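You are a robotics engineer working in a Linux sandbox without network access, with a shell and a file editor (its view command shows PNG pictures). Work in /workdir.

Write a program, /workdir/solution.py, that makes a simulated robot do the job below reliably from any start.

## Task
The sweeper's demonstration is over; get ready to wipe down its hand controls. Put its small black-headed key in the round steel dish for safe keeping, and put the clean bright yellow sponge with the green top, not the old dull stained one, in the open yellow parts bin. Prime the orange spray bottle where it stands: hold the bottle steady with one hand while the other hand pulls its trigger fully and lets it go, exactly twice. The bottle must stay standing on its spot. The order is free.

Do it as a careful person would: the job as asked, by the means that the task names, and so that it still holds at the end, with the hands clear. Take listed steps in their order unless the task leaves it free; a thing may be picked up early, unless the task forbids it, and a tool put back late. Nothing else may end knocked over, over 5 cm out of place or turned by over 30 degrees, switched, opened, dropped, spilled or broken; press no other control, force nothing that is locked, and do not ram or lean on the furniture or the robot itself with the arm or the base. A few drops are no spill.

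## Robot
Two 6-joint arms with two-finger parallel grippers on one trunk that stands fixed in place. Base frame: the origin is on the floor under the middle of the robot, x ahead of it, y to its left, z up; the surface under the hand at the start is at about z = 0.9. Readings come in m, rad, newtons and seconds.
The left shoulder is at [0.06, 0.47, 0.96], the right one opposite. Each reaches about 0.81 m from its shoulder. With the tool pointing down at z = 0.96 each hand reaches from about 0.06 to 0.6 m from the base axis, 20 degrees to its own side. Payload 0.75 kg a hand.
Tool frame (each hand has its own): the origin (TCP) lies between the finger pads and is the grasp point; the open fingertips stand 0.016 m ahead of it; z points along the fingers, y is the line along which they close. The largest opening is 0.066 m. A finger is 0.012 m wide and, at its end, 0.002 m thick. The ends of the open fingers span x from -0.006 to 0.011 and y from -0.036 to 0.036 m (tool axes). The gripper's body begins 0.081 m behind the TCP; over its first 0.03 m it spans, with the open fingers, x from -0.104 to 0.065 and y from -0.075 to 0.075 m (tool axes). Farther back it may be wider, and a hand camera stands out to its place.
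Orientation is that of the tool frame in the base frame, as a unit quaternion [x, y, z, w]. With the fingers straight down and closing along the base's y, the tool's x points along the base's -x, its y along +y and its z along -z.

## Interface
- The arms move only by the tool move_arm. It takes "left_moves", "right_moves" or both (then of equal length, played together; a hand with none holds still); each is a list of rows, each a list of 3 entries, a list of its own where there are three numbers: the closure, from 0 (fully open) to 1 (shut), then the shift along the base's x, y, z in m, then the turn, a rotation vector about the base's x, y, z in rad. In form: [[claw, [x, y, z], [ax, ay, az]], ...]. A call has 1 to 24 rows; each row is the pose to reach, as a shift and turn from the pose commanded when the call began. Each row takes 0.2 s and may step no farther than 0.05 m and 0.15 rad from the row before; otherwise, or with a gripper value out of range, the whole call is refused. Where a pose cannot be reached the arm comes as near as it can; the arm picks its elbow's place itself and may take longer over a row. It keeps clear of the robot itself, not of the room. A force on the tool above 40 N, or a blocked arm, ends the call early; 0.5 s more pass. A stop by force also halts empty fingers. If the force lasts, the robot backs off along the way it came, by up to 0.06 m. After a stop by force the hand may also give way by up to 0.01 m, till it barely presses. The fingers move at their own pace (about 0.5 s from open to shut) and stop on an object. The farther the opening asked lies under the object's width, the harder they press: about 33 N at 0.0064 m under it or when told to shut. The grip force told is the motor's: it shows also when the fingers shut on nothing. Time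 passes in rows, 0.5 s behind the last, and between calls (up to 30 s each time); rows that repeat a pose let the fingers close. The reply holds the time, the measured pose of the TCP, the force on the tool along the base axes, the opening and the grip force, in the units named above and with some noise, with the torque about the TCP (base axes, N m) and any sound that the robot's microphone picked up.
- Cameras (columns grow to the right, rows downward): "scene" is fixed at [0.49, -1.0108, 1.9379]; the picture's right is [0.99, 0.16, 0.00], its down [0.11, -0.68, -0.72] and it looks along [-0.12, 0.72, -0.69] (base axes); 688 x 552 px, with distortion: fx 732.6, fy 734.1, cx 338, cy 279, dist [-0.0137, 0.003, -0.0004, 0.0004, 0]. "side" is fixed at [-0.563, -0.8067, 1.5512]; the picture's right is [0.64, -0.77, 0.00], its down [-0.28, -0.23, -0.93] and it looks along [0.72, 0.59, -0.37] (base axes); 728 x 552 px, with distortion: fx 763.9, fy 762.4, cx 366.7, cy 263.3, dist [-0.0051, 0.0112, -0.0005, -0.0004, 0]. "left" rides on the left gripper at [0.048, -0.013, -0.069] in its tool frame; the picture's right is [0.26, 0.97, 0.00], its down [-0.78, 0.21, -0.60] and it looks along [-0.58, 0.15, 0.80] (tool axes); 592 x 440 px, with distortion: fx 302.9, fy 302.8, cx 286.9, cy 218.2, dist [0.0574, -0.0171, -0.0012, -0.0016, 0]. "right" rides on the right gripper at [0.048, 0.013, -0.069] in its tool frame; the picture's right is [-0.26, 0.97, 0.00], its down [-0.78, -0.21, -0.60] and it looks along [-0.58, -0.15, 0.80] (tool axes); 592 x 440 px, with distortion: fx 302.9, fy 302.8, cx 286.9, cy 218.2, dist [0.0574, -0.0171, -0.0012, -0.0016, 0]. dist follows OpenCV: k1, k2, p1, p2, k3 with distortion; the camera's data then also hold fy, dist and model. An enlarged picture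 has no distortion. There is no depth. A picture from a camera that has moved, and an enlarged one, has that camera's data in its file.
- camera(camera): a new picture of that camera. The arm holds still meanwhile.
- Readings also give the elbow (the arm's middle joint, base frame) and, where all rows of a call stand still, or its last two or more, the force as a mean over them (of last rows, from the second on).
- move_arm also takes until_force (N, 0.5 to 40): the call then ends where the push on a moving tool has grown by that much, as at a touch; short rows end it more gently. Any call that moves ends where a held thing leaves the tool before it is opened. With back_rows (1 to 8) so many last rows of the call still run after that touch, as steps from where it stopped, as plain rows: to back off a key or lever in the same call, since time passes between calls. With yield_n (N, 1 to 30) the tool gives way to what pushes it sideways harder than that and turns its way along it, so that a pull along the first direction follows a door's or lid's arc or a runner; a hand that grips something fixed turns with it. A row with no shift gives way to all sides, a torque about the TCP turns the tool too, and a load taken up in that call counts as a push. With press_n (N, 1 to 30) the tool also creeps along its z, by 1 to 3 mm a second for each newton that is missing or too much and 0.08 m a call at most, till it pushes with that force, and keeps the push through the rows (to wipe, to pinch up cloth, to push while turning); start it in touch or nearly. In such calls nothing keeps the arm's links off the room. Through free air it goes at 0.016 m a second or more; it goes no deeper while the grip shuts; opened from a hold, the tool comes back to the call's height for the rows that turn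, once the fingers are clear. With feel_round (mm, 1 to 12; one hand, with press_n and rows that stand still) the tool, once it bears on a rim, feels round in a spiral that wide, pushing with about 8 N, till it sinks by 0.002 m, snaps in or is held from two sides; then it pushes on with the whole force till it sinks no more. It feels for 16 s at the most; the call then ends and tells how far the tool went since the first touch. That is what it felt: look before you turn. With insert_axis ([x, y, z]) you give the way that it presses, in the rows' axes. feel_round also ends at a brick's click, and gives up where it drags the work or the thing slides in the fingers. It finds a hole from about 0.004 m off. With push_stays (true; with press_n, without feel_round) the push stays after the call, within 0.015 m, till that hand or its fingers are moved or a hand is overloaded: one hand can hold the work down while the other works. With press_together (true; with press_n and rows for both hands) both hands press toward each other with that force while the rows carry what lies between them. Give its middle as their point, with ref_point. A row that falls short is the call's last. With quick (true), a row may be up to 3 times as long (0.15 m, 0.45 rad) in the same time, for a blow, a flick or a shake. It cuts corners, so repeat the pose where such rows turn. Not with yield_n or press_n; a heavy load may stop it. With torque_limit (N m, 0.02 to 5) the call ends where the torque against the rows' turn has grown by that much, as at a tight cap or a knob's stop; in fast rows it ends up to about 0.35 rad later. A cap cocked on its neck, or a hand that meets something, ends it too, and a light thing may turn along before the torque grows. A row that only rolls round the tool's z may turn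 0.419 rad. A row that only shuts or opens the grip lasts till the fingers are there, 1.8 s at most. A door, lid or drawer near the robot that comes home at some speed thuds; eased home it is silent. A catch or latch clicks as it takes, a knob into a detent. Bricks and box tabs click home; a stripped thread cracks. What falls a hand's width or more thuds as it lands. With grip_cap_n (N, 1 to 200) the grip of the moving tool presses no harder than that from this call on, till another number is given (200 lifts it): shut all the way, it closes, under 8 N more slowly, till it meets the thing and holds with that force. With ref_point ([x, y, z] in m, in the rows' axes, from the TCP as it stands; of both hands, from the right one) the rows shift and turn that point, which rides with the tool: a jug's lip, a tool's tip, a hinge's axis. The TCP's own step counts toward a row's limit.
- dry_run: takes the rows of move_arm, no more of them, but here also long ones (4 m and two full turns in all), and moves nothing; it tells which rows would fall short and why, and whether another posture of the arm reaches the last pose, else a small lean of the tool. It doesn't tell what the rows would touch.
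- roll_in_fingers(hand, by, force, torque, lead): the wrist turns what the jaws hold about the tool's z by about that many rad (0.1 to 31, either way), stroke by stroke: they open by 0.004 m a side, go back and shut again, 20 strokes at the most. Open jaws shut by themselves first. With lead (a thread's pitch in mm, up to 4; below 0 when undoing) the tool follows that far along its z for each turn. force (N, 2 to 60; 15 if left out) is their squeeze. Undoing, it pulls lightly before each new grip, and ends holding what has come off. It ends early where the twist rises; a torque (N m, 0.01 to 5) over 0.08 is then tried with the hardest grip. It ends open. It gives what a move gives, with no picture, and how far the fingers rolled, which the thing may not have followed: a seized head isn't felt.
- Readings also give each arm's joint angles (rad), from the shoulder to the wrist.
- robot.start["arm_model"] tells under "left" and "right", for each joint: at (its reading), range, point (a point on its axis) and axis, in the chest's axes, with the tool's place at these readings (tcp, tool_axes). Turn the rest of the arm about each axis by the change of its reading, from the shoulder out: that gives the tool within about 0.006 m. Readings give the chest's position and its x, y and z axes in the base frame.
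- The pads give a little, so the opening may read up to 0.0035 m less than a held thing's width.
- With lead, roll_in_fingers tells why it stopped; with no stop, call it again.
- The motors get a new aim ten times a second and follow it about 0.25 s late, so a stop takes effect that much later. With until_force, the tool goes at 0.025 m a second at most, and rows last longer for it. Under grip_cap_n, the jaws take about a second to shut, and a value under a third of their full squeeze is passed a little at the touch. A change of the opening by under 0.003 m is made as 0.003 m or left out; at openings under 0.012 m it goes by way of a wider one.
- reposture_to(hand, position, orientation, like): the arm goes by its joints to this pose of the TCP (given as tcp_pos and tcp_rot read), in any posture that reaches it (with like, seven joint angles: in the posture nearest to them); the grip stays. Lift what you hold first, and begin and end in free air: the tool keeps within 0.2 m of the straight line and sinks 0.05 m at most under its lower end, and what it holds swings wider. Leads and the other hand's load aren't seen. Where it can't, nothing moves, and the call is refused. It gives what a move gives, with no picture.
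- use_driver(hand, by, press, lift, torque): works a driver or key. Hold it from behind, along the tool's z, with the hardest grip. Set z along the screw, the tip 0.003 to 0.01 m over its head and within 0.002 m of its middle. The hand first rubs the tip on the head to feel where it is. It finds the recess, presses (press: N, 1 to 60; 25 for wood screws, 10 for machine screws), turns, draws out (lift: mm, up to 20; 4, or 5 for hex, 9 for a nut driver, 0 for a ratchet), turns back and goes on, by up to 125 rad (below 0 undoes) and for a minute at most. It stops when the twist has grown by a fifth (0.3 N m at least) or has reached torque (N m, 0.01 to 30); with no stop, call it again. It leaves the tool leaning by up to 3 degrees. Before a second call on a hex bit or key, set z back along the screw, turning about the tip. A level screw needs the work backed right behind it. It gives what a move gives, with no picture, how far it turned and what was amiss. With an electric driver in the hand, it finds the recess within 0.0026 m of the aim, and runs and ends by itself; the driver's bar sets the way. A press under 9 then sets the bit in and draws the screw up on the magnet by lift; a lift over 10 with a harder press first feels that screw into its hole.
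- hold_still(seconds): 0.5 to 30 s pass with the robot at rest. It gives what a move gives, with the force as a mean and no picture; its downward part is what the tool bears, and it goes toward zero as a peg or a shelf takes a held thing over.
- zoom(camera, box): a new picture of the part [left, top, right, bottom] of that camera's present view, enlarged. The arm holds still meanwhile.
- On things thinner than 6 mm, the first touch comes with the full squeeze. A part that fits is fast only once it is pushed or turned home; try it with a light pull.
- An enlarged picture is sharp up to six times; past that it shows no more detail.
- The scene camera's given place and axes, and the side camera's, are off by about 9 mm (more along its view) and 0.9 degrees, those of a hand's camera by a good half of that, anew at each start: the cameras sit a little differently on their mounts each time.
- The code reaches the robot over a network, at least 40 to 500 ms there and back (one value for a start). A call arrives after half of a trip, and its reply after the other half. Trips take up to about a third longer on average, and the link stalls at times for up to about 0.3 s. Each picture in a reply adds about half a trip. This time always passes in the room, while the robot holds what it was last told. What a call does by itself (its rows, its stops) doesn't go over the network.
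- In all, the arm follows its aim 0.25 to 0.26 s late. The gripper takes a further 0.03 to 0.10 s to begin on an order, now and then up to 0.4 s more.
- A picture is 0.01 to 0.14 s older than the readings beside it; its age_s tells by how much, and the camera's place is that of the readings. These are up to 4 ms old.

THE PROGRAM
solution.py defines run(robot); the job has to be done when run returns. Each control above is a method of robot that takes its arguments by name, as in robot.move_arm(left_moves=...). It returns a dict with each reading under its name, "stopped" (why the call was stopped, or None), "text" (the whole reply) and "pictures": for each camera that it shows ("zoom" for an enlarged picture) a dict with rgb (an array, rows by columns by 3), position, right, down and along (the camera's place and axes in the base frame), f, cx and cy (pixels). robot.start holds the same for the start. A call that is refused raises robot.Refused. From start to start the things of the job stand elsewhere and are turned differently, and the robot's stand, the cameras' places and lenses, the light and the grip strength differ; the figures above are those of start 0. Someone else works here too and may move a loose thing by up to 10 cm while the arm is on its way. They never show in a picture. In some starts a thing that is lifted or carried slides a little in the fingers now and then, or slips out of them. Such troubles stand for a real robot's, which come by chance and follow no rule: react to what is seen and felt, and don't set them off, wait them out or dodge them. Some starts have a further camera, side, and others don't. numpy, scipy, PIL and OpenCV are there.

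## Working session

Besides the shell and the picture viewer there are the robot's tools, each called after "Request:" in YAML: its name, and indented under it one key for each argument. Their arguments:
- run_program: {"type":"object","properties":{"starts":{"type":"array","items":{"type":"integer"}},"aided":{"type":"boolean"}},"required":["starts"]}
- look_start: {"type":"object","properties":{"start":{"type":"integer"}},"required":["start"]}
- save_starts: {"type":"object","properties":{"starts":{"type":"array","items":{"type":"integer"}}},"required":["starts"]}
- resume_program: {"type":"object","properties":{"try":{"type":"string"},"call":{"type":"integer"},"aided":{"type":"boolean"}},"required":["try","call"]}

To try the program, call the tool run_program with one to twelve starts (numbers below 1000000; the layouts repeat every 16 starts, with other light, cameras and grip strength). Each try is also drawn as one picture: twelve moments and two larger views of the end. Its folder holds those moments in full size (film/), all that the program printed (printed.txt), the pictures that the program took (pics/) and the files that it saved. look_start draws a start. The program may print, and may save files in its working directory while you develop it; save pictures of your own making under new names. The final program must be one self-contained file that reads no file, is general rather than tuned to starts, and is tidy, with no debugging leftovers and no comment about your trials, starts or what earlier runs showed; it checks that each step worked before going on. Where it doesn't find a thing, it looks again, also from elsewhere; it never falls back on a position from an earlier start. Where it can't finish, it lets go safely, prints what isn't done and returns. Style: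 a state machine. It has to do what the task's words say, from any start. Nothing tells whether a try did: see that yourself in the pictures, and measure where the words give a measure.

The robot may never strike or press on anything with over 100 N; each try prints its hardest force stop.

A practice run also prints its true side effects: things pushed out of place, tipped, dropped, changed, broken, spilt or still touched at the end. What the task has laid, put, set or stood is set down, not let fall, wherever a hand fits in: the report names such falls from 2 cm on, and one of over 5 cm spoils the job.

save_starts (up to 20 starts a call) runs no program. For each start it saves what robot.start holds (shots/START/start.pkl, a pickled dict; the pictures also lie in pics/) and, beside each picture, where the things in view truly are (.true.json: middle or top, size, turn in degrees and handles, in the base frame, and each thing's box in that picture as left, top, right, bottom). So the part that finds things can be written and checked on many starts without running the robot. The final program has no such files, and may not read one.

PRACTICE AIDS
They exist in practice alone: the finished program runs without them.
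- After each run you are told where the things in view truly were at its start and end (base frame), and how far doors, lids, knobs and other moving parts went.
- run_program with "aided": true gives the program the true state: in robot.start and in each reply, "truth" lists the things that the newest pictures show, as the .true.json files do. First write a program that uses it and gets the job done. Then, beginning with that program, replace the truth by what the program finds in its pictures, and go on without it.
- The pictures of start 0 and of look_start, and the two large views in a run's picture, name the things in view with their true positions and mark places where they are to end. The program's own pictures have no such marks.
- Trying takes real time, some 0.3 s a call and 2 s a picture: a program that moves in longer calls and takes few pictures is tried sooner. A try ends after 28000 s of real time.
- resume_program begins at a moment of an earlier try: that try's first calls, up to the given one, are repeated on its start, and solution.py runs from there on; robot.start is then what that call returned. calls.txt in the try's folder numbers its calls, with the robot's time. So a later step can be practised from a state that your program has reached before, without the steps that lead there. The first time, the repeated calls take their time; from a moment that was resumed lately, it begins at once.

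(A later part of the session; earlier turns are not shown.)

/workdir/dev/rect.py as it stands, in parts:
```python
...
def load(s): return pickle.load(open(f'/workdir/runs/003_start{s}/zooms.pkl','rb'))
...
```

```bash
cd /workdir
mkdir -p src; cat > src/10_geometry.py <<'E'
"""Put the key in the steel dish and the clean sponge in the yellow bin, and prime the orange spray bottle.

Things are found by fitting their known shapes to the outlines of their colours in the pictures. The fixed
cameras give a rough map; every grasp is then steered by the hand's own camera, which is first calibrated
on the fingers that it sees. The trigger is pulled by squeezing it against the bottle's collar while the
other hand holds the neck. The job itself is the state machine in class Job.
"""
import itertools
from dataclasses import dataclass

import cv2
import numpy as np
from scipy.ndimage import distance_transform_edt
from scipy.spatial import ConvexHull
from scipy.spatial.transform import Rotation

MM = 0.001
DEG = np.pi / 180
UP = np.array([0.0, 0.0, 1.0])
TABLE_Z = 0.9
WORK_ZONE = ((0.2, 0.8), (-0.65, 0.65))


# ---------------------------------------------------------------- geometry

def turn(vector):
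    return Rotation.from_rotvec(vector).as_matrix()


def turn_vector(matrix):
    return Rotation.from_matrix(matrix).as_rotvec()


def about(axis, angle):
    """Rotations about the x, y or z axis (0, 1, 2) by one angle or an array of them."""
    angle = np.asarray(angle, float)
    i, j = (axis + 1) % 3, (axis + 2) % 3
    matrix = np.zeros(angle.shape + (3, 3))
    matrix[..., axis, axis] = 1
    matrix[..., i, i] = matrix[..., j, j] = np.cos(angle)
    matrix[..., j, i] = np.sin(angle)
    matrix[..., i, j] = -np.sin(angle)
    return matrix


def frame(rotation=np.eye(3), origin=(0, 0, 0)):
    rotation, origin = np.asarray(rotation), np.asarray(origin)
    pose = np.zeros(np.broadcast_shapes(rotation.shape[:-2], origin.shape[:-1]) + (4, 4))
    pose[..., :3, :3], pose[..., :3, 3], pose[..., 3, 3] = rotation, origin, 1
    return pose


def inverse(pose):
    back = np.swapaxes(pose[..., :3, :3], -1, -2)
    return frame(back, -(back @ pose[..., :3, 3:])[..., 0])


def carry(pose, points):
    """Points (n, 3) given in the frame of each pose, in the outer frame."""
    return points @ np.swapaxes(pose[..., :3, :3], -1, -2) + pose[..., None, :3, 3]


def shifted(pose, shift):
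    return frame(pose[..., :3, :3], pose[..., :3, 3] + shift)


def backed(pose, distance):
    """A tool pose drawn back along its fingers."""
    return shifted(pose, -distance * pose[..., :3, 2])


def standing(spot):
    """The frame of a thing that stands on the table at spot = (x, y, yaw)."""
    return frame(about(2, spot[2]), [spot[0], spot[1], TABLE_Z])


def wrap(angle, period=2 * np.pi):
    return (angle + period / 2) % period - period / 2


def ramp(value, zero, one):
    return np.clip((value - zero) / (one - zero), 0, 1)


def grid(*axes):
    """All combinations of the given values, as one array for each axis."""
    return [a.ravel() for a in np.meshgrid(*axes, indexing='ij')]


# ---------------------------------------------------------------- solids: lists of convex parts, given in mm

def box(xs, ys, zs):
    return MM * np.array(list(itertools.product(xs, ys, zs)), float)


def oval(half_x, half_y, z, squareness=2.0):
    angle = np.linspace(0, 2 * np.pi, 32, endpoint=False)
    unit = np.column_stack([np.cos(angle), np.sin(angle)])
    rim = np.sign(unit) * abs(unit) ** (2 / squareness) * [half_x, half_y]
    return MM * np.column_stack([rim, np.full(len(rim), z)])


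def drum(radius, low, high):
    return np.vstack([oval(radius, radius, low), oval(radius, radius, high)])


def slab(profile, half_width):
    """A side profile of (x, z) corners, with a width along y."""
    return np.vstack([box([x], (-half_width, half_width), [z]) for x, z in profile])


def plate(half_profile, low, high):
    """A top view of (x, y) corners, mirrored in y, with a height."""
    return np.vstack([box([x], (-y, y), (low, high)) for x, y in half_profile])


def rounded(half_x, half_y, radius, low, high):
    arc = np.linspace(0, np.pi / 2, 5)
    corners = [(side * (half_x - radius + radius * np.cos(a)), half_y - radius + radius * np.sin(a))
               for side in (-1, 1) for a in arc]
    return plate(corners, low, high)


def skin(parts, spacing):
    """Points spread over the surface of a solid."""
    points = []
    for part in parts:
        for corners in part[ConvexHull(part).simplices]:
            n = int(np.linalg.norm(corners - np.roll(corners, 1, 0), axis=1).max() / spacing * 1.5) + 1
            a, b = grid(np.arange(n + 1), np.arange(n + 1))
            points.append(np.column_stack([a, b, n - a - b])[a + b <= n] / n @ corners)
    points = np.vstack([np.vstack(parts)] + points)
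    return points[np.unique(np.round(points / spacing), axis=0, return_index=True)[1]]


class Field:
    """The signed distance to a solid, looked up in a grid."""

    def __init__(self, parts, cell, pad=0.05):
        corners = np.vstack(parts)
        self.cell, self.low = cell, corners.min(0) - pad
        self.size = np.ceil((corners.max(0) + pad - self.low) / cell).astype(int)
        inside = np.zeros(self.size, bool)
        for part in parts:
            first = ((part.min(0) - self.low) / cell).astype(int) - 1
            last = ((part.max(0) - self.low) / cell).astype(int) + 2
            index = np.column_stack(grid(*map(np.arange, first, last)))
            for plane in ConvexHull(part).equations:
                index = index[(self.low + index * cell) @ plane[:3] + plane[3] < cell / 2]
            inside[tuple(index.T)] = True
        self.distance = (cell * (distance_transform_edt(~inside) - distance_transform_edt(inside))).astype(np.float32)

    def __call__(self, points):
        index = np.rint((points - self.low) / self.cell).astype(np.int32)
        near = np.clip(index, 0, self.size - 1)
        beyond = self.cell * abs(index - near).max(-1)
        return self.distance[near[..., 0], near[..., 1], near[..., 2]] + 0.7 * beyond


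E
cat > src/20_robot.py <<'E'
# ---------------------------------------------------------------- the arms: kinematics and shape

SHOULDER = {'left': np.array([0.06, 0.47, 0.96]), 'right': np.array([0.06, -0.47, 0.96])}
JOINT_SIGNS = {'left': np.array([-1, 1, 1, -1, 1, -1]), 'right': np.ones(6)}
UPPER_ARM = np.array([0.05955, 0.0, 0.3])
FOREARM = 0.3
WRIST_TO_TCP = 0.1997
TOOL_AXES = np.array([[0.0, 0, 1], [0, 1, 0], [-1, 0, 0]])
JOINT_LOW = np.array([-2.0, -1.6, 0.25, -2.5, 0.2, -2.9])
JOINT_HIGH = np.array([2.0, 1.15, 2.9, 2.5, 2.1, 2.9])
REST = np.array([0.0, -0.45, 1.45, 0.0, 1.75, 0.0])
FULL_OPENING = 0.066
FINGERTIP = np.array([0.0025, 0.0, 0.016])


def tool_turn(azimuth, dip, roll=0.0):
    """The fingers point along the azimuth, dipped below level; with no roll they close level."""
    return about(2, azimuth) @ about(1, dip) @ about(0, roll) @ TOOL_AXES


def forward(side, joints):
    """The frames of the tool and of the forearm."""
    waist, shoulder, elbow, roll, pitch, spin = np.moveaxis(joints, -1, 0)
    elbow_at = SHOULDER[side] + about(2, waist) @ about(1, shoulder) @ UPPER_ARM
    forearm = about(2, waist) @ about(1, shoulder + elbow - np.pi / 2)
    tool = forearm @ about(0, roll) @ about(1, pitch) @ about(0, spin) @ TOOL_AXES
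    tcp = elbow_at + FOREARM * forearm[..., 0] + WRIST_TO_TCP * tool[..., 2]
    return frame(tool, tcp), frame(forearm, elbow_at)


def solve(side, tool):
    """The joints (elbow up, wrist bent forward) for tool poses, and the radians they have to spare."""
    wrist = tool[..., :3, 3] - WRIST_TO_TCP * tool[..., :3, 2] - SHOULDER[side]
    reach, upper = np.linalg.norm(wrist, axis=-1), np.linalg.norm(UPPER_ARM)
    rise = np.arcsin(wrist[..., 2] / reach)
    at_shoulder = np.arccos(np.clip((upper ** 2 + reach ** 2 - FOREARM ** 2) / (2 * upper * reach), -1, 1))
    at_wrist = np.arccos(np.clip((FOREARM ** 2 + reach ** 2 - upper ** 2) / (2 * FOREARM * reach), -1, 1))
    waist = np.arctan2(wrist[..., 1], wrist[..., 0])
    shoulder = np.pi / 2 - rise - at_shoulder - np.arctan2(UPPER_ARM[0], UPPER_ARM[2])
    forearm = about(2, waist) @ about(1, at_wrist - rise)
    m = np.swapaxes(forearm, -1, -2) @ tool[..., :3, :3] @ TOOL_AXES.T
    joints = np.stack([waist, shoulder, at_wrist - rise + np.pi / 2 - shoulder,
                       np.arctan2(m[..., 1, 0], -m[..., 2, 0]), np.arccos(np.clip(m[..., 0, 0], -1, 1)),
                       np.arctan2(m[..., 0, 1], m[..., 0, 2])], -1)
    return joints, np.minimum(joints - JOINT_LOW, JOINT_HIGH - joints).min(-1)


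FINGER_END = np.vstack([box((-2.4, 7.3), (0.3, 2), [16]), box((-15.2, 15.2), (3.7, 17.9), [-21.6])])
FINGER_MIDDLE = np.vstack([FINGER_END[4:], box((-27, 24), (6, 32), [-53])])
FINGER_ROOT = np.vstack([FINGER_MIDDLE[4:], box((-22, 22), (1, 33), [-62]), box((-20, 20), (1, 30), [-80])])
HAND_BODY = [box((-24, 24), (-75, 75), (-106, -79)),
             box((-30, 30), (-32, 32), (-140, -106)),
             slab([(-61, -110), (-98, -92), (-108, -118), (-72, -138)], 22),
             box((-62, -30), (-14, 14), (-138, -116)),
             slab([(24, -90), (44, -80), (54, -68), (67, -81), (55, -95), (24, -98)], 24),
             drum(36, -220, -140)]
FOREARM_BODY = [box((0, 300), (-30, 30), (-25, 35))]


def fingers(opening, sections=(FINGER_END, FINGER_MIDDLE, FINGER_ROOT)):
    return [(part + [0, opening / 2, 0]) * [1, side, 1] for side in (1, -1) for part in sections]


E
cat > src/30_vision.py <<'E'
# ---------------------------------------------------------------- pictures

class View:
    """A picture freed of distortion, with its camera's frame.

    Height and lean of the camera (z shift, x and y turns about the pivot) are uncertain by `doubt`, a
    covariance; every thing that is seen to stand on the table corrects them.
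    """

    def __init__(self, picture):
        self.f, self.centre = picture['f'], np.array([picture['cx'], picture['cy']])
        rgb = np.ascontiguousarray(picture['rgb'])
        self.size = np.array(rgb.shape[1::-1])
        if picture.get('dist') is not None:
            lens = np.array([[self.f, 0, self.centre[0]], [0, picture.get('fy', self.f), self.centre[1]], [0, 0, 1]])
            pinhole = lens.copy()
            pinhole[1, 1] = self.f
            maps = cv2.initUndistortRectifyMap(lens, np.asarray(picture['dist'], float), None, pinhole,
                                               rgb.shape[1::-1], cv2.CV_32FC1)
            rgb = cv2.remap(rgb, *maps, cv2.INTER_LINEAR, borderMode=cv2.BORDER_REPLICATE)
        self.rgb = cv2.GaussianBlur(rgb.astype(np.float32) + 1, (0, 0), 0.8)
        axes = np.column_stack([picture['right'], picture['down'], picture['along']])
        self.pose = frame(Rotation.from_matrix(axes).as_matrix(), picture['position'])
        self.pivot = self.pose[:3, 3].copy()
        self.doubt = np.diag([5 * MM, 0.3 * DEG, 0.3 * DEG]) ** 2
        self.blocked = np.zeros(rgb.shape[:2], np.uint8)
        self.colours = {}

    def project(self, points, pose=None):
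        local = carry(inverse(self.pose if pose is None else pose), points)
        return self.centre + self.f * local[:, :2] / np.maximum(local[:, 2:], 0.01)

    def depth(self, point):
        return (point - self.pose[:3, 3]) @ self.pose[:3, 2]

    def on_level(self, pixel, z):
        """Where the pixel's ray comes down to the height z; None if it doesn't."""
        ray = self.pose[:3, :3] @ np.append((pixel - self.centre) / self.f, 1)
        length = (z - self.pose[2, 3]) / ray[2]
        return self.pose[:3, 3] + length * ray if length > 0 else None

    def shows(self, point):
        pixel = self.project(point[None])[0]
        return self.depth(point) > 0 and (pixel > 0).all() and (pixel < self.size - 1).all() and \
            not self.blocked[int(pixel[1]), int(pixel[0])]

    def block(self, parts, rim=5):
        """Marks what a solid (in the base frame) hides."""
        mask = np.zeros_like(self.blocked)
        for part in parts:
            fill(mask, self.project(part))
        self.blocked |= cv2.dilate(mask, np.ones((2 * rim + 1, 2 * rim + 1), np.uint8))

    def colour(self, test):
        if test not in self.colours:
            self.colours[test] = test(*np.moveaxis(self.rgb, -1, 0)).astype(np.float32)
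        return self.colours[test]

    def correction(self, error):
        return frame(turn([error[1], error[2], 0]), self.pivot + error[0] * UP) @ frame(origin=-self.pivot)


def fill(image, pixels, value=1):
    hull = cv2.convexHull(np.clip(pixels, -4000, 4000).astype(np.float32))
    cv2.fillConvexPoly(image, np.rint(hull * 8).astype(np.int32), value, shift=3)


def sample(image, pixels):
    pixels = pixels.astype(np.float32)
    return cv2.remap(image, pixels[..., 0], pixels[..., 1], cv2.INTER_LINEAR, borderMode=cv2.BORDER_REPLICATE)


def saturation(r, g, b):
    high, low = np.maximum(np.maximum(r, g), b), np.minimum(np.minimum(r, g), b)
    return (high - low) / (high + low + 20)


def wood(r, g, b):
    return (abs(g / r - 0.78) < 0.1) & (abs(b / g - 0.7) < 0.13) & (r > 60)


def of_wood(values, r, g, b, usual):
    """The median of the values over the table top's pixels."""
    top = wood(r, g, b)
    return np.median(values[top]) if top.mean() > 0.03 else usual


def orange(r, g, b):
    return ramp(g / r, 0.67, 0.57) * ramp(g / r, 0.2, 0.28) * ramp(b / r, 0.5, 0.38) * ramp(r, 25, 50)


def yellow(r, g, b):
    return ramp(g / r, 0.62, 0.7) * ramp(g / r, 1.1, 1.0) * ramp(b / g, 0.56, 0.44) * ramp(r, 30, 50)


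def green(r, g, b):
    return ramp(g / r, 1.1, 1.35) * ramp(g / b, 1.1, 1.3) * ramp(g, 20, 35)


def blue(r, g, b):
    return ramp(b / r, 1.6, 2.2) * ramp(b / g, 1.25, 1.5) * ramp(b, 25, 45)


def dark(r, g, b):
    return ramp(np.maximum(np.maximum(r, g), b), 90, 35)


def unseen(r, g, b):
    """Black may be a part of the robot, so it says nothing on what lies behind it."""
    return (np.maximum(np.maximum(r, g), b) < 62) & (saturation(r, g, b) < 0.13)


def grey(r, g, b):
    level = saturation(r, g, b)
    return ramp(level / of_wood(level, r, g, b, 0.25), 0.7, 0.35)


def steel(r, g, b):
    return grey(r, g, b) * ramp(g, 30, 50)


def black(r, g, b):
    return ramp(r / of_wood(r, r, g, b, 150), 0.7, 0.5) * ramp(saturation(r, g, b), 0.2, 0.12)


# ---------------------------------------------------------------- fitting shapes to pictures

def outline(view, camera, parts, covers=(), spacing=4.0):
    """Points on the edge of a solid's silhouette, their outward normals, and which of them are in sight."""
    hulls = []
    for part in (*parts, *covers):
        pixels = np.clip(view.project(part, camera), -4000, 4000)
        order = cv2.convexHull(pixels.astype(np.float32), returnPoints=False)[:, 0]
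        sides = np.roll(pixels[order], -1, 0) - pixels[order]
        lengths = np.linalg.norm(sides, axis=1) + 1e-9
        hulls.append((part[order], pixels[order], lengths, sides[:, ::-1] * [1, -1] / lengths[:, None]))
    points, normals = [], []
    for k, (corners, _, lengths, outward) in enumerate(hulls[:len(parts)]):
        ends = np.cumsum(lengths)
        along = np.arange(spacing / 2, ends[-1], spacing)
        side = np.searchsorted(ends, along)
        share = ((ends[side] - along) / lengths[side])[:, None]
        spots = corners[side] * share + np.roll(corners, -1, 0)[side] * (1 - share)
        beside = view.project(spots, camera) + 1.5 * outward[side]
        free = np.ones(len(spots), bool)
        for _, pixels, _, others in hulls[:k] + hulls[k + 1:]:
            free &= (beside @ others.T - (pixels * others).sum(1)).max(1) > 0
        points.append(spots[free])
        normals.append(outward[side][free])
    points, normals = np.vstack(points), np.vstack(normals)
    pixels = view.project(points, camera)
    within = ((pixels > 4) & (pixels < view.size - 5)).all(1)
    index = np.clip(pixels, 0, view.size - 1).astype(int)
    return points, normals, within & (view.blocked[index[:, 1], index[:, 0]] == 0)


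def nearest_edges(view, colour, pixels, normals, reach):
    """How far out along each normal the colour ends, and whether it clearly ends there."""
    steps = np.arange(-reach - 2, reach + 2.1, 0.5 if reach < 10 else 1.0)
    width = 4 if reach < 10 else 3
    line = pixels[:, None] + steps[:, None] * normals[:, None]
    sums = np.cumsum(np.pad(sample(view.colour(colour), line), ((0, 0), (1, 0))), 1)
    drop = (2 * sums[:, width:-width] - sums[:, :-2 * width] - sums[:, 2 * width:]) / width
    places = (steps[width - 1:-width] + steps[width:len(steps) - width + 1]) / 2
    best = (drop * (1 - 0.4 * abs(places) / reach)).argmax(1)
    offset, clear = places[best], drop[np.arange(len(best)), best] > 0.3
    edge = pixels + offset[:, None] * normals
    clear &= sample(view.blocked, (edge + 2 * normals)[None])[0] == 0
    if reach < 6:
        across = sample(view.rgb, edge[:, None] + np.linspace(-3, 3, 13)[:, None] * normals[:, None])
        change = across[:, 0] - across[:, -1]
        share = ((across - across[:, -1:]) @ change[..., None])[..., 0] / ((change ** 2).sum(1)[:, None] + 1)
        offset = offset + np.clip(np.clip(share, 0, 1).sum(1) / 2 - 3.25, -1.5, 1.5)
    return offset, clear


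def pixel_gradient(view, camera, points, normals):
    """The shift in pixels along each normal for a metre's shift of its point."""
    local = carry(inverse(camera), points)
    slope = np.column_stack([normals, -(normals * local[:, :2]).sum(1) / local[:, 2]])
    return view.f / local[:, 2:] * slope @ camera[:3, :3].T


def robust_step(slopes, misses, noise, spread, prior, off_prior):
    """One Gauss-Newton step that discounts misses beyond the spread; gives it and its information matrix."""
    step, information = np.zeros(len(prior)), prior
    for width in (3 * spread, 1.5 * spread, spread, spread):
        weights = 1 / (1 + ((misses - slopes @ step) / width) ** 2) ** 2 / noise ** 2
        information = slopes.T * weights @ slopes + prior
        step = np.linalg.solve(information, slopes.T @ (weights * misses) - prior @ off_prior)
    return step, information


@dataclass
class Shape:
    """A thing as it rests on the table, in its own frame."""
    colour: object          # the colour of the parts
    parts: list
    middle: float           # the height of the middle of those parts
    period: float           # it looks the same after this turn; 0 if it is round
    covers: tuple = ()      # parts of other colours
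    marker: object = None   # the colour by which it is first spotted, if that is another one
    least_fill: float = 0.8
    least_score: float = 0.6


@dataclass
class Sighting:
    shape: Shape
    spot: np.ndarray        # x, y, yaw
    error: np.ndarray       # of the camera's height and lean
    doubt: np.ndarray       # what remains uncertain of that error
    score: float            # how much of the outline in sight lies on an edge of the right colour
    seen: float             # how much of the outline is in sight
    spread: float           # the uncertainty of the place


def stencil(view, camera, parts, covers, scale, corner, size):
    """A solid's silhouette (1) and a band around it (-1), in a scaled window of the picture."""
    inside, covered = np.zeros(size[::-1], np.uint8), np.zeros(size[::-1], np.uint8)
    for image, solid in ((inside, parts), (covered, covers)):
        for part in solid:
            fill(image, (view.project(part, camera) - corner + 0.5) * scale - 0.5)
    band = cv2.dilate(inside, cv2.getStructuringElement(cv2.MORPH_ELLIPSE, (11, 11)))
    return (2.0 * inside - band).astype(np.float32) * (1 - covered)


def window(view, image, scale, corner, size):
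    """The same window of an image; 0 outside the picture."""
    image = cv2.GaussianBlur(image, (0, 0), 0.4 / scale) if scale < 0.8 else image
    matrix = np.column_stack([scale * np.eye(2), (0.5 - corner) * scale - 0.5])
    return cv2.warpAffine(image, matrix, tuple(size))


def evidence(view, shape):
    """1 where the picture has the shape's colour, -1 where it has another, 0 where it can't tell."""
    value = 2 * view.colour(shape.colour) - 1
    if shape.marker is not black:
        value = np.where((value < 0) & (view.colour(unseen) > 0), -0.15, value)
    return (value * (1 - view.blocked)).astype(np.float32)


def placed(shape, spot):
    pose = standing(spot)
    return [carry(pose, part) for part in shape.parts], [carry(pose, part) for part in shape.covers]


def rough_matches(view, shape, xy, yaws, radius):
    """For each yaw, the shift of the silhouette in the picture that suits best: (merit, spot, shift)."""
    depth = view.depth(np.append(xy, TABLE_Z + shape.middle))
    solids = [placed(shape, [*xy, yaw]) for yaw in yaws]
    pixels = view.project(np.vstack([np.vstack(parts) for parts, _ in solids]))
    slack = min(radius * view.f / max(depth, 0.05), 150)
    low, high = np.maximum(pixels.min(0), -slack), np.minimum(pixels.max(0), view.size + slack)
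    if (high - low < 4).any():
        return []
    scale = min(1.5, 60 / np.sqrt(np.prod(high - low)))
    corner, size, pad = low - 6 / scale, ((high - low) * scale).astype(int) + 12, int(slack * scale) + 1
    field = window(view, evidence(view, shape), scale, corner - pad / scale, size + 2 * pad)
    away = np.hypot(*np.mgrid[-pad:pad + 1, -pad:pad + 1]) / pad
    matches = []
    for yaw, (parts, covers) in zip(yaws, solids):
        pattern = stencil(view, view.pose, parts, covers, scale, corner, size)
        merit = cv2.matchTemplate(field, pattern, cv2.TM_CCORR) / (abs(pattern).sum() + 1) - 0.03 * away ** 2
        row, column = np.unravel_index(merit.argmax(), merit.shape)
        matches.append((merit[row, column], np.array([*xy, yaw]), (np.array([column, row]) - pad) / scale))
    return matches


def fit(view, shape, spot, shift, leeway):
    """Pulls the shape's outline onto the picture's edges; leeway is how far x, y and yaw may be off."""
    start = np.concatenate([spot, np.zeros(3)])
    state = start.copy()
    prior = np.diag(np.concatenate([np.asarray(leeway, float) ** -2, np.zeros(3)]))
    prior[3:, 3:] = np.linalg.inv(view.doubt)
    extent = min(np.ptp(view.project(np.vstack(placed(shape, spot)[0])), axis=0).max(), 400)
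    spacing = np.clip(extent / 40, 1.5, 5)
    for reach in (None, *np.maximum(extent * np.array([0.09, 0.07, 0.05, 0.03, 0.02]), 3), 4, 3, 3):
        camera = view.correction(state[3:]) @ view.pose
        parts, covers = placed(shape, state)
        points, normals, in_sight = outline(view, camera, parts, covers, spacing)
        if reach is None:
            misses, clear, spread = normals @ shift, carry(inverse(camera), points)[:, 2] > 0.03, 100
            clear &= (abs(view.project(points) + shift - view.size / 2) < view.size / 2).all(1)
        else:
            points, normals, seen = points[in_sight], normals[in_sight], in_sight.mean()
            if len(points) < 12:
                return None
            pixels = view.project(points, camera)
            misses, clear = nearest_edges(view, shape.colour, pixels, normals, reach)
            spread = max(reach / 2.5, 1.5)
        if clear.sum() < 10:
            return None
        slope = pixel_gradient(view, camera, points, normals)
        slopes = np.column_stack([slope[:, :2], np.cross(points - np.append(state[:2], 0), slope)[:, 2],
                                  -slope[:, 2], -np.cross(points - view.pivot, slope)[:, :2]])
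        pixels_a_mm = np.median(np.linalg.norm(slope, axis=1)) * MM
        noise = np.hypot(2.5, 1.2 * pixels_a_mm) * (1 + (30 if reach is None else reach) / 8)
        step, information = robust_step(slopes[clear], misses[clear], noise, spread, prior, state - start)
        state += step
    on_edge = clear & (abs(misses - slopes @ step) < np.hypot(1.5, 0.6 * pixels_a_mm))
    inner = sample(view.colour(shape.colour), (pixels - 2.5 * normals)[None])[0]
    hidden = (sample(view.colour(unseen), (pixels - 2.5 * normals)[None])[0] > 0.5) & (inner < 0.5) & ~on_edge
    seen *= 1 - hidden.mean()
    silhouette = np.zeros_like(view.blocked)
    for part in parts:
        fill(silhouette, view.project(part, camera))
    for part in covers:
        fill(silhouette, view.project(part, camera), 0)
    known = (silhouette > 0) & (view.blocked == 0)
    coloured = view.colour(shape.colour)[known] > 0.5
    filled = coloured.sum() / ((coloured | (view.colour(unseen)[known] == 0)).sum() + 1)
    strain = state[3:] @ prior[3:, 3:] @ state[3:]
    score = on_edge.sum() / (len(hidden) - hidden.sum() + 1) * min(1, filled / shape.least_fill) ** 2
    covariance = np.linalg.inv(information)
    return Sighting(shape, state[:3], state[3:], covariance[3:, 3:], score - 0.01 * max(0, strain - 9), seen,
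                    np.sqrt(np.trace(covariance[:2, :2])))


def match(view, shape, xy, radius, yaw=None):
    """The best fit of the shape near a place, at any yaw or near the given one; None if there is none."""
    if not shape.period:
        yaws, leeway = [0.0], 1e-3
    elif yaw is None:
        yaws, leeway = np.arange(0, shape.period, 15 * DEG), 0.3
    else:
        yaws, leeway = [yaw], 0.12
    matches = rough_matches(view, shape, np.asarray(xy[:2]), yaws, radius)
    tried, best = [], None
    for merit, spot, shift in sorted(matches, key=lambda m: -m[0]):
        if len(tried) < 4 and merit > 0.05 and all(abs(wrap(spot[2] - t, shape.period)) > 0.6 for t in tried):
            tried.append(spot[2])
            sighting = fit(view, shape, spot, shift, (radius, radius, leeway))
            if sighting and (best is None or worth(sighting) > worth(best)):
                best = sighting
    return best


def worth(sighting):
    return sighting.score * min(1.0, 0.4 + sighting.seen)


def candidates(view, shape):
    """Places in the work zone with a patch of the shape's colour and about its size, the likeliest first."""
    mask = ((view.colour(shape.marker or shape.colour) > 0.5) & (view.blocked == 0)).astype(np.uint8)
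    mask = cv2.morphologyEx(mask, cv2.MORPH_OPEN, np.ones((3, 3), np.uint8))
    _, _, stats, centres = cv2.connectedComponentsWithStats(mask)
    found = []
    for area, centre in zip(stats[1:, cv2.CC_STAT_AREA], centres[1:]):
        place = view.on_level(centre, TABLE_Z + shape.middle) if area >= 12 else None
        if place is not None and all(low - 0.05 < v < high + 0.05 for v, (low, high) in zip(place, WORK_ZONE)):
            pixels = view.project(np.vstack(placed(shape, [*place[:2], 0.8])[0])).astype(np.float32)
            share = area / (cv2.contourArea(cv2.convexHull(pixels)) + 1)
            if 0.15 < share < (1.6 if shape.marker else 4):
                found.append((abs(np.log(share / 0.8)), place))
    return [place for _, place in sorted(found, key=lambda f: f[0])[:6]]


def accepted(sighting, least_seen=0.5):
    return sighting is not None and sighting.score >= sighting.shape.least_score and sighting.seen >= least_seen


def search(view, shape):
    """The best sighting of the shape anywhere in the picture."""
    radius = 0.45 * np.ptp(np.vstack(shape.parts), axis=0).max()
    sightings = [match(view, shape, place, radius) for place in candidates(view, shape)]
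    sightings = [s for s in sightings if s and all(low < v < high for v, (low, high) in zip(s.spot, WORK_ZONE))]
    return max(sightings, key=worth, default=None)


def fit_mount(views, openings):
    """The frame of a hand's camera in the tool frame, from pictures of the fingers (views in the tool frame)."""
    given = views[0].pose
    prior = np.diag(np.array([6 * MM] * 3 + [0.35 * DEG] * 3) ** -2)
    best_support, best_camera = 0.0, None
    starts = [np.zeros(3)] + [sign * 8 * MM * axis for axis in np.eye(3) for sign in (1, -1)]
    for start in starts:
        state = np.concatenate([start, np.zeros(3)])
        for reach in (45, 35, 25, 15, 9, 5, 4, 3):
            camera = frame(turn(state[3:]) @ given[:3, :3], given[:3, 3] + state[:3])
            slopes, misses, count = [], [], 0
            for view, opening in zip(views, openings):
                points, normals, in_sight = outline(view, camera, fingers(opening, [FINGER_END]))
                keep = in_sight & (points[:, 2] > FINGER_END[:, 2].min() + MM)
                points, normals = points[keep], normals[keep]
                offset, clear = nearest_edges(view, dark, view.project(points, camera), normals, reach)
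                slope = pixel_gradient(view, camera, points, normals)
                slopes.append(-np.hstack([slope, np.cross(points - camera[:3, 3], slope)])[clear])
                misses.append(offset[clear])
                count += len(points)
            misses = np.concatenate(misses)
            state += robust_step(np.vstack(slopes), misses, 2 + reach / 4, max(reach / 2.5, 1), prior, state)[0]
        support = (abs(misses) < 1.2).sum() / count
        if support > best_support:
            best_support, best_camera = support, frame(turn(state[3:]) @ given[:3, :3], given[:3, 3] + state[:3])
        if support > 0.8:
            break
    return best_camera, best_support


E
cat > src/40_things.py <<'E'
# ---------------------------------------------------------------- the things

# The bottle: the origin lies under its neck, and x points out of the nozzle.
BOTTLE_RINGS = [oval(50.1, 27.1, 0, 2.6), oval(53.7, 28, 8, 2.6), oval(53.6, 28.6, 100, 2.6),
                oval(47.3, 25.8, 116, 2.6), oval(30.8, 21.3, 147, 2.5), oval(15.5, 15.9, 177),
                oval(13.6, 13.6, 186), oval(13.6, 13.6, 208.6)]
BOTTLE_BODY = [np.vstack(BOTTLE_RINGS[:4])] + [np.vstack(BOTTLE_RINGS[k:k + 2]) for k in range(3, 7)]
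COLLAR = [drum(16.5, 208.6, 226.2), drum(10.7, 226.2, 240)]
TRIGGER = [slab([(31.2, 246), (40.6, 247), (39.6, 220.6), (47.2, 220.6)], 6.2),
           slab([(38.8, 201.6), (43.9, 201.6), (39.6, 220.6), (47.2, 220.6)], 6.2)]
TRIGGER_PIVOT = np.array([36, 0, 248]) * MM
TRIGGER_TRAVEL = 20 * DEG
NOZZLE = [box((45, 58), (-7.4, 7.4), (252.8, 267.8))]
SPRAY_HEAD = (slab([(45, 250), (45, 268), (42, 270), (-24, 267), (-31, 262), (-35, 245), (-16, 238), (14, 240)], 12.5),
              slab([(-31, 262), (-39.5, 232), (-34, 226.5), (-16, 238)], 12.5))
BOTTLE = Shape(orange, BOTTLE_BODY + COLLAR + TRIGGER + NOZZLE, 0.1, 2 * np.pi, SPRAY_HEAD, least_fill=0.5)
OTHER_BOTTLE = Shape(blue, BOTTLE_BODY, 0.1, np.pi, least_fill=0.5, least_score=0.45)

# The key: the origin lies under the widest part of its head, and x points along the blade.
KEY_HEAD = plate([(-12, 8), (-11, 10.8), (-8, 12.6), (7, 12.6), (17.5, 5.5)], 0, 6)
KEY_BLADE = [box((17.5, 21.5), (-5, 5), (2, 4)), plate([(21.5, 3), (34, 3), (37.5, 0.3)], 2, 4)]
KEY = Shape(grey, [KEY_HEAD] + KEY_BLADE, 0.004, 2 * np.pi, marker=black)

DISH = Shape(steel, [drum(73, 40, 42)], 0.041, 0, least_score=0.5)
DISH_RIM_Z = TABLE_Z + 0.042

SPONGE_SIZE = np.array([96, 65, 32]) * MM
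SPONGE = Shape(green, [rounded(47.5, 32, 8, 24, 31), rounded(46.5, 31, 7, 31, 32)], 0.03, np.pi)

# The bin: x points out of its low front.
BIN_WALLS = [np.vstack([box((-117.5, 117.5), (side * 71, side * 75), [125]),
                        box((-114, 114), (side * 68, side * 71), [0])]) for side in (-1, 1)]
BIN_WALLS += [np.vstack([box((-117.5, -113), (-75, 75), [125]), box((-114, -111), (-71, 71), [0])]),
              np.vstack([box((112, 116), (-73, 73), [65]), box((111, 114), (-71, 71), [0])]),
              box((-114, 114), (-71, 71), (0, 4)), box((-117, -102), (-73, 73), (112, 121)),
              box((114, 117.5), (-74, -63), (65, 125)), box((114, 117.5), (63, 74), (65, 125))]
BIN = Shape(yellow, BIN_WALLS, 0.065, 2 * np.pi)
BIN_RIM_Z = TABLE_Z + 0.125


E
cat > build.sh <<'E'
#!/bin/bash
cd /workdir; cat src/[0-9]*.py > solution.py; cp solution.py dev/sol.py
E
chmod +x build.sh; ./build.sh
cat > dev/tvis.py <<'E'
import sys,pickle,json,glob,time
from sol import *
def truth(s):
    th={}
    for f in glob.glob(f'/workdir/shots/{s}/pics/*.true.json'):
        for t in json.load(open(f))['things']: th[t['name']]=t
    return conv(th)
def conv(th):
    o={}
    if 'degreaser spray' in th:
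        b=th['degreaser spray']; y=(b['yaw']+180)*DEG; o['bottle']=np.array([b['centre'][0]-.003*np.cos(y),b['centre'][1]-.003*np.sin(y),y])
    if 'sweeper key' in th:
        b=th['sweeper key']; y=(b['yaw']+90)*DEG; o['key']=np.array([b['centre'][0]-.013*np.cos(y),b['centre'][1]-.013*np.sin(y),y])
    if 'steel parts dish' in th: o['dish']=np.array([*th['steel parts dish']['centre'][:2],0])
    if 'parts bin' in th: b=th['parts bin']; o['bin']=np.array([*b['centre'][:2],(b['yaw']-90)*DEG])
    if 'sponge' in th:
        b=th['sponge']; c=np.array(b['corners'])[:,:2]; u=max([c[1]-c[0],c[2]-c[1]],key=np.linalg.norm); o['sponge']=np.array([*b['centre'][:2],np.arctan2(u[1],u[0])])
    if 'glass cleaner spray trigger' in th: b=th['glass cleaner spray trigger']; o['blue']=np.array([b['centre'][0]+.037,b['centre'][1]+.013,20*DEG])
    return o
SHP=dict(bottle=BOTTLE,key=KEY,dish=DISH,sponge=SPONGE,bin=BIN,blue=OTHER_BOTTLE)
if __name__=='__main__':
    for s in map(int,sys.argv[1:]):
        d=pickle.load(open(f'/workdir/shots/{s}/start.pkl','rb')); tr=truth(s)
        for cam in('scene','side'):
            if cam not in d['pictures']: continue
            v=View(d['pictures'][cam]); out=[]; t0=time.time()
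            for n,sh in SHP.items():
                g=search(v,sh)
                if g is None or n not in tr: out.append('%-22s'%'-'); continue
                e=np.linalg.norm(g.spot[:2]-tr[n][:2])*1000; ey=wrap(g.spot[2]-tr[n][2],sh.period)/DEG if sh.period else 0
                flag='!' if accepted(g) and (e>45 or abs(ey)>15) else ' ' if accepted(g) else '?'
                out.append('%s%4.0f %4.0f %.2f %.2f  '%(flag,e,ey,g.score,g.seen))
            print('%3d %-5s'%(s,cam),''.join(out),'%.1fs'%(time.time()-t0))
E
cd dev; python3 tvis.py $(seq 0 15)
```

```text
  0 scene     9   -3 0.86 1.00     11   -1 0.67 1.00  ? 208    0 0.03 1.00     13   -1 0.81 1.00     14   -0 0.91 0.95      3    1 0.65 0.58   0.6s
  0 side  ?  60 -148 0.56 0.88  !  51   -0 0.64 1.00  !  46    0 0.77 0.99     36   -0 0.98 1.00  !  25  179 0.94 0.70     37   -2 0.55 0.99   0.5s
  1 scene    10    3 0.93 1.00  ? 131 -107 0.47 1.00     16    0 0.66 1.00     10    0 0.97 1.00  ? 321  178 0.32 1.00  ?  14   -1 0.43 0.89   0.8s
  1 side     15   -3 0.95 1.00     15   -2 0.62 1.00      8    0 0.95 1.00     19    0 0.97 1.00     24    0 0.80 1.00  !  28  -56 0.67 0.92   0.7s
  2 scene     5    1 0.80 1.00      7   -1 0.81 1.00      8    0 0.86 1.00      5    1 0.99 1.00      8   -1 0.84 1.00      9   -7 0.54 0.86   0.7s
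  2 side      8   -0 0.92 1.00  ? 268 -165 0.38 1.00     11    0 0.92 1.00  ?  29   89 0.06 1.00     18   -0 0.86 1.00  -                      0.6s
  3 scene    11   -0 0.90 1.00  ? 255  -77 0.57 0.94     16    0 0.71 1.00     12    0 1.00 1.00     11    1 0.87 0.72  -                      0.5s
  3 side     35    2 0.86 1.00  -                        32    0 0.84 1.00  -                     ?  41   11 0.60 1.00  -                      0.3s
  4 scene    24   -2 0.86 1.00  ? 251  -24 0.44 1.00     13    0 0.83 1.00     29   -1 0.97 1.00  !  34   88 0.77 0.60  -                      0.5s
  4 side     21    7 0.94 1.00  ?  22   -2 0.46 1.00     14    0 0.98 1.00  -                     ?  28    3 0.27 1.00  -                      0.5s
  5 scene    31   -0 0.94 1.00  ?  26    0 0.53 1.00     15    0 0.86 1.00     37   -2 0.99 1.00     34   -0 0.98 1.00  !  51   -4 0.65 0.78   0.7s
  5 side     14   -4 0.87 1.00  ? 712  137 0.51 1.00     10    0 0.95 1.00  ?  31    3 0.02 0.99     15   -3 0.87 1.00  ?  35  -15 0.70 0.40   0.5s
  6 scene    27   -1 0.87 1.00     29   -2 0.92 1.00     23    0 0.67 1.00     24    1 0.96 1.00     19   -1 0.88 0.77  -                      0.5s
  6 side     17   -1 0.97 1.00  ? 698  -91 0.59 1.00     20    0 0.98 1.00  -                     ?  20   -0 0.47 1.00  !  29   18 0.82 1.00   0.6s
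  7 scene     9   -0 0.90 1.00      7    1 0.94 1.00      6    0 0.80 1.00      9    0 0.99 1.00     13   -0 0.81 1.00  !   9   28 0.61 0.86   0.6s
  7 side      6   -0 0.93 1.00      6   -0 0.82 1.00      7    0 0.97 1.00  ?  15  -27 0.05 1.00  ?   5  180 0.28 1.00  -                      0.6s
  8 scene    12   -2 0.79 1.00  ? 135  -93 0.44 1.00     14    0 0.99 1.00     14   -0 0.99 1.00     14   -0 0.64 0.95  ?   5    4 0.38 0.99   0.6s
  8 side      4   -1 0.95 1.00  ! 254 -153 0.62 0.66      6    0 0.90 1.00  ?  15    1 0.59 1.00  !   5  180 0.86 0.99  ? 105  -20 0.44 0.51   0.5s
  9 scene    27    1 0.80 1.00  ?  35   -2 0.57 1.00     35    0 0.98 1.00     28    0 0.99 1.00     26    0 0.80 0.52  -                      0.5s
  9 side      6    4 0.94 1.00  ? 788 -106 0.51 1.00      7    0 0.96 1.00      1   -2 0.93 1.00      1    0 0.89 1.00      3    5 0.79 1.00   0.7s
 10 scene     8    4 0.93 1.00  ? 661   16 0.57 1.00     13    0 0.95 1.00      6    1 0.99 1.00     12    1 0.75 1.00      5   11 0.68 0.96   0.6s
 10 side     15   -2 0.94 1.00  ?  22    0 0.43 1.00      9    0 0.84 0.96  -                     ?  28    6 0.56 1.00     38    5 0.58 0.99   0.4s
 11 scene    23   -2 0.93 1.00  ? 652  146 0.28 1.00     19    0 0.98 1.00     27   -0 0.98 1.00     28   -1 0.88 1.00     30   13 0.72 1.00   0.5s
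 11 side      9   -1 0.92 1.00  ? 129  -65 0.48 1.00  ? 571    0 0.26 0.65     20   -0 0.75 1.00     19   -0 0.76 1.00     17    5 0.46 0.65   0.5s
 12 scene    13    1 0.90 1.00  ? 766  107 0.61 0.48     14    0 0.98 1.00     14    0 0.99 1.00     15   -0 0.85 1.00  ?   9    5 0.30 1.00   0.7s
 12 side     10   -1 0.97 1.00  ? 312 -121 0.65 0.42      5    0 0.96 0.96     12    0 0.99 1.00  ?  59   -2 0.38 0.84     11   -4 0.62 0.76   0.7s
 13 scene     4   -1 0.89 1.00  ? 287 -167 0.46 1.00     12    0 0.95 1.00      2   -2 0.64 1.00      9   -1 0.90 1.00  ?  30   52 0.46 0.22   0.6s
 13 side      7   -1 0.90 1.00  ? 721  106 0.44 1.00     10    0 0.97 1.00  ?   8    3 0.02 1.00  ?  19    0 0.52 1.00      3    2 0.80 1.00   0.4s
 14 scene    15    0 0.91 1.00  ? 272  163 0.48 1.00     14    0 0.72 1.00     21    1 0.99 1.00     26    1 0.96 1.00  -                      0.5s
 14 side     20    4 0.90 1.00  ? 134  122 0.48 1.00     23    0 0.91 0.98  -                        14   -2 0.90 0.93  !  60    5 0.71 0.56   0.5s
 15 scene    13    0 0.89 1.00     11   -3 0.83 1.00      9    0 0.80 1.00  ?  15   -2 0.12 1.00     16   -1 0.90 1.00     21    8 0.69 1.00   0.7s
 15 side      8   -1 0.93 1.00     11   -3 0.74 1.00     13    0 0.94 0.98  ?  33   60 0.16 1.00  ?  28 -180 0.17 1.00     16    5 0.79 1.00   0.5s
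```

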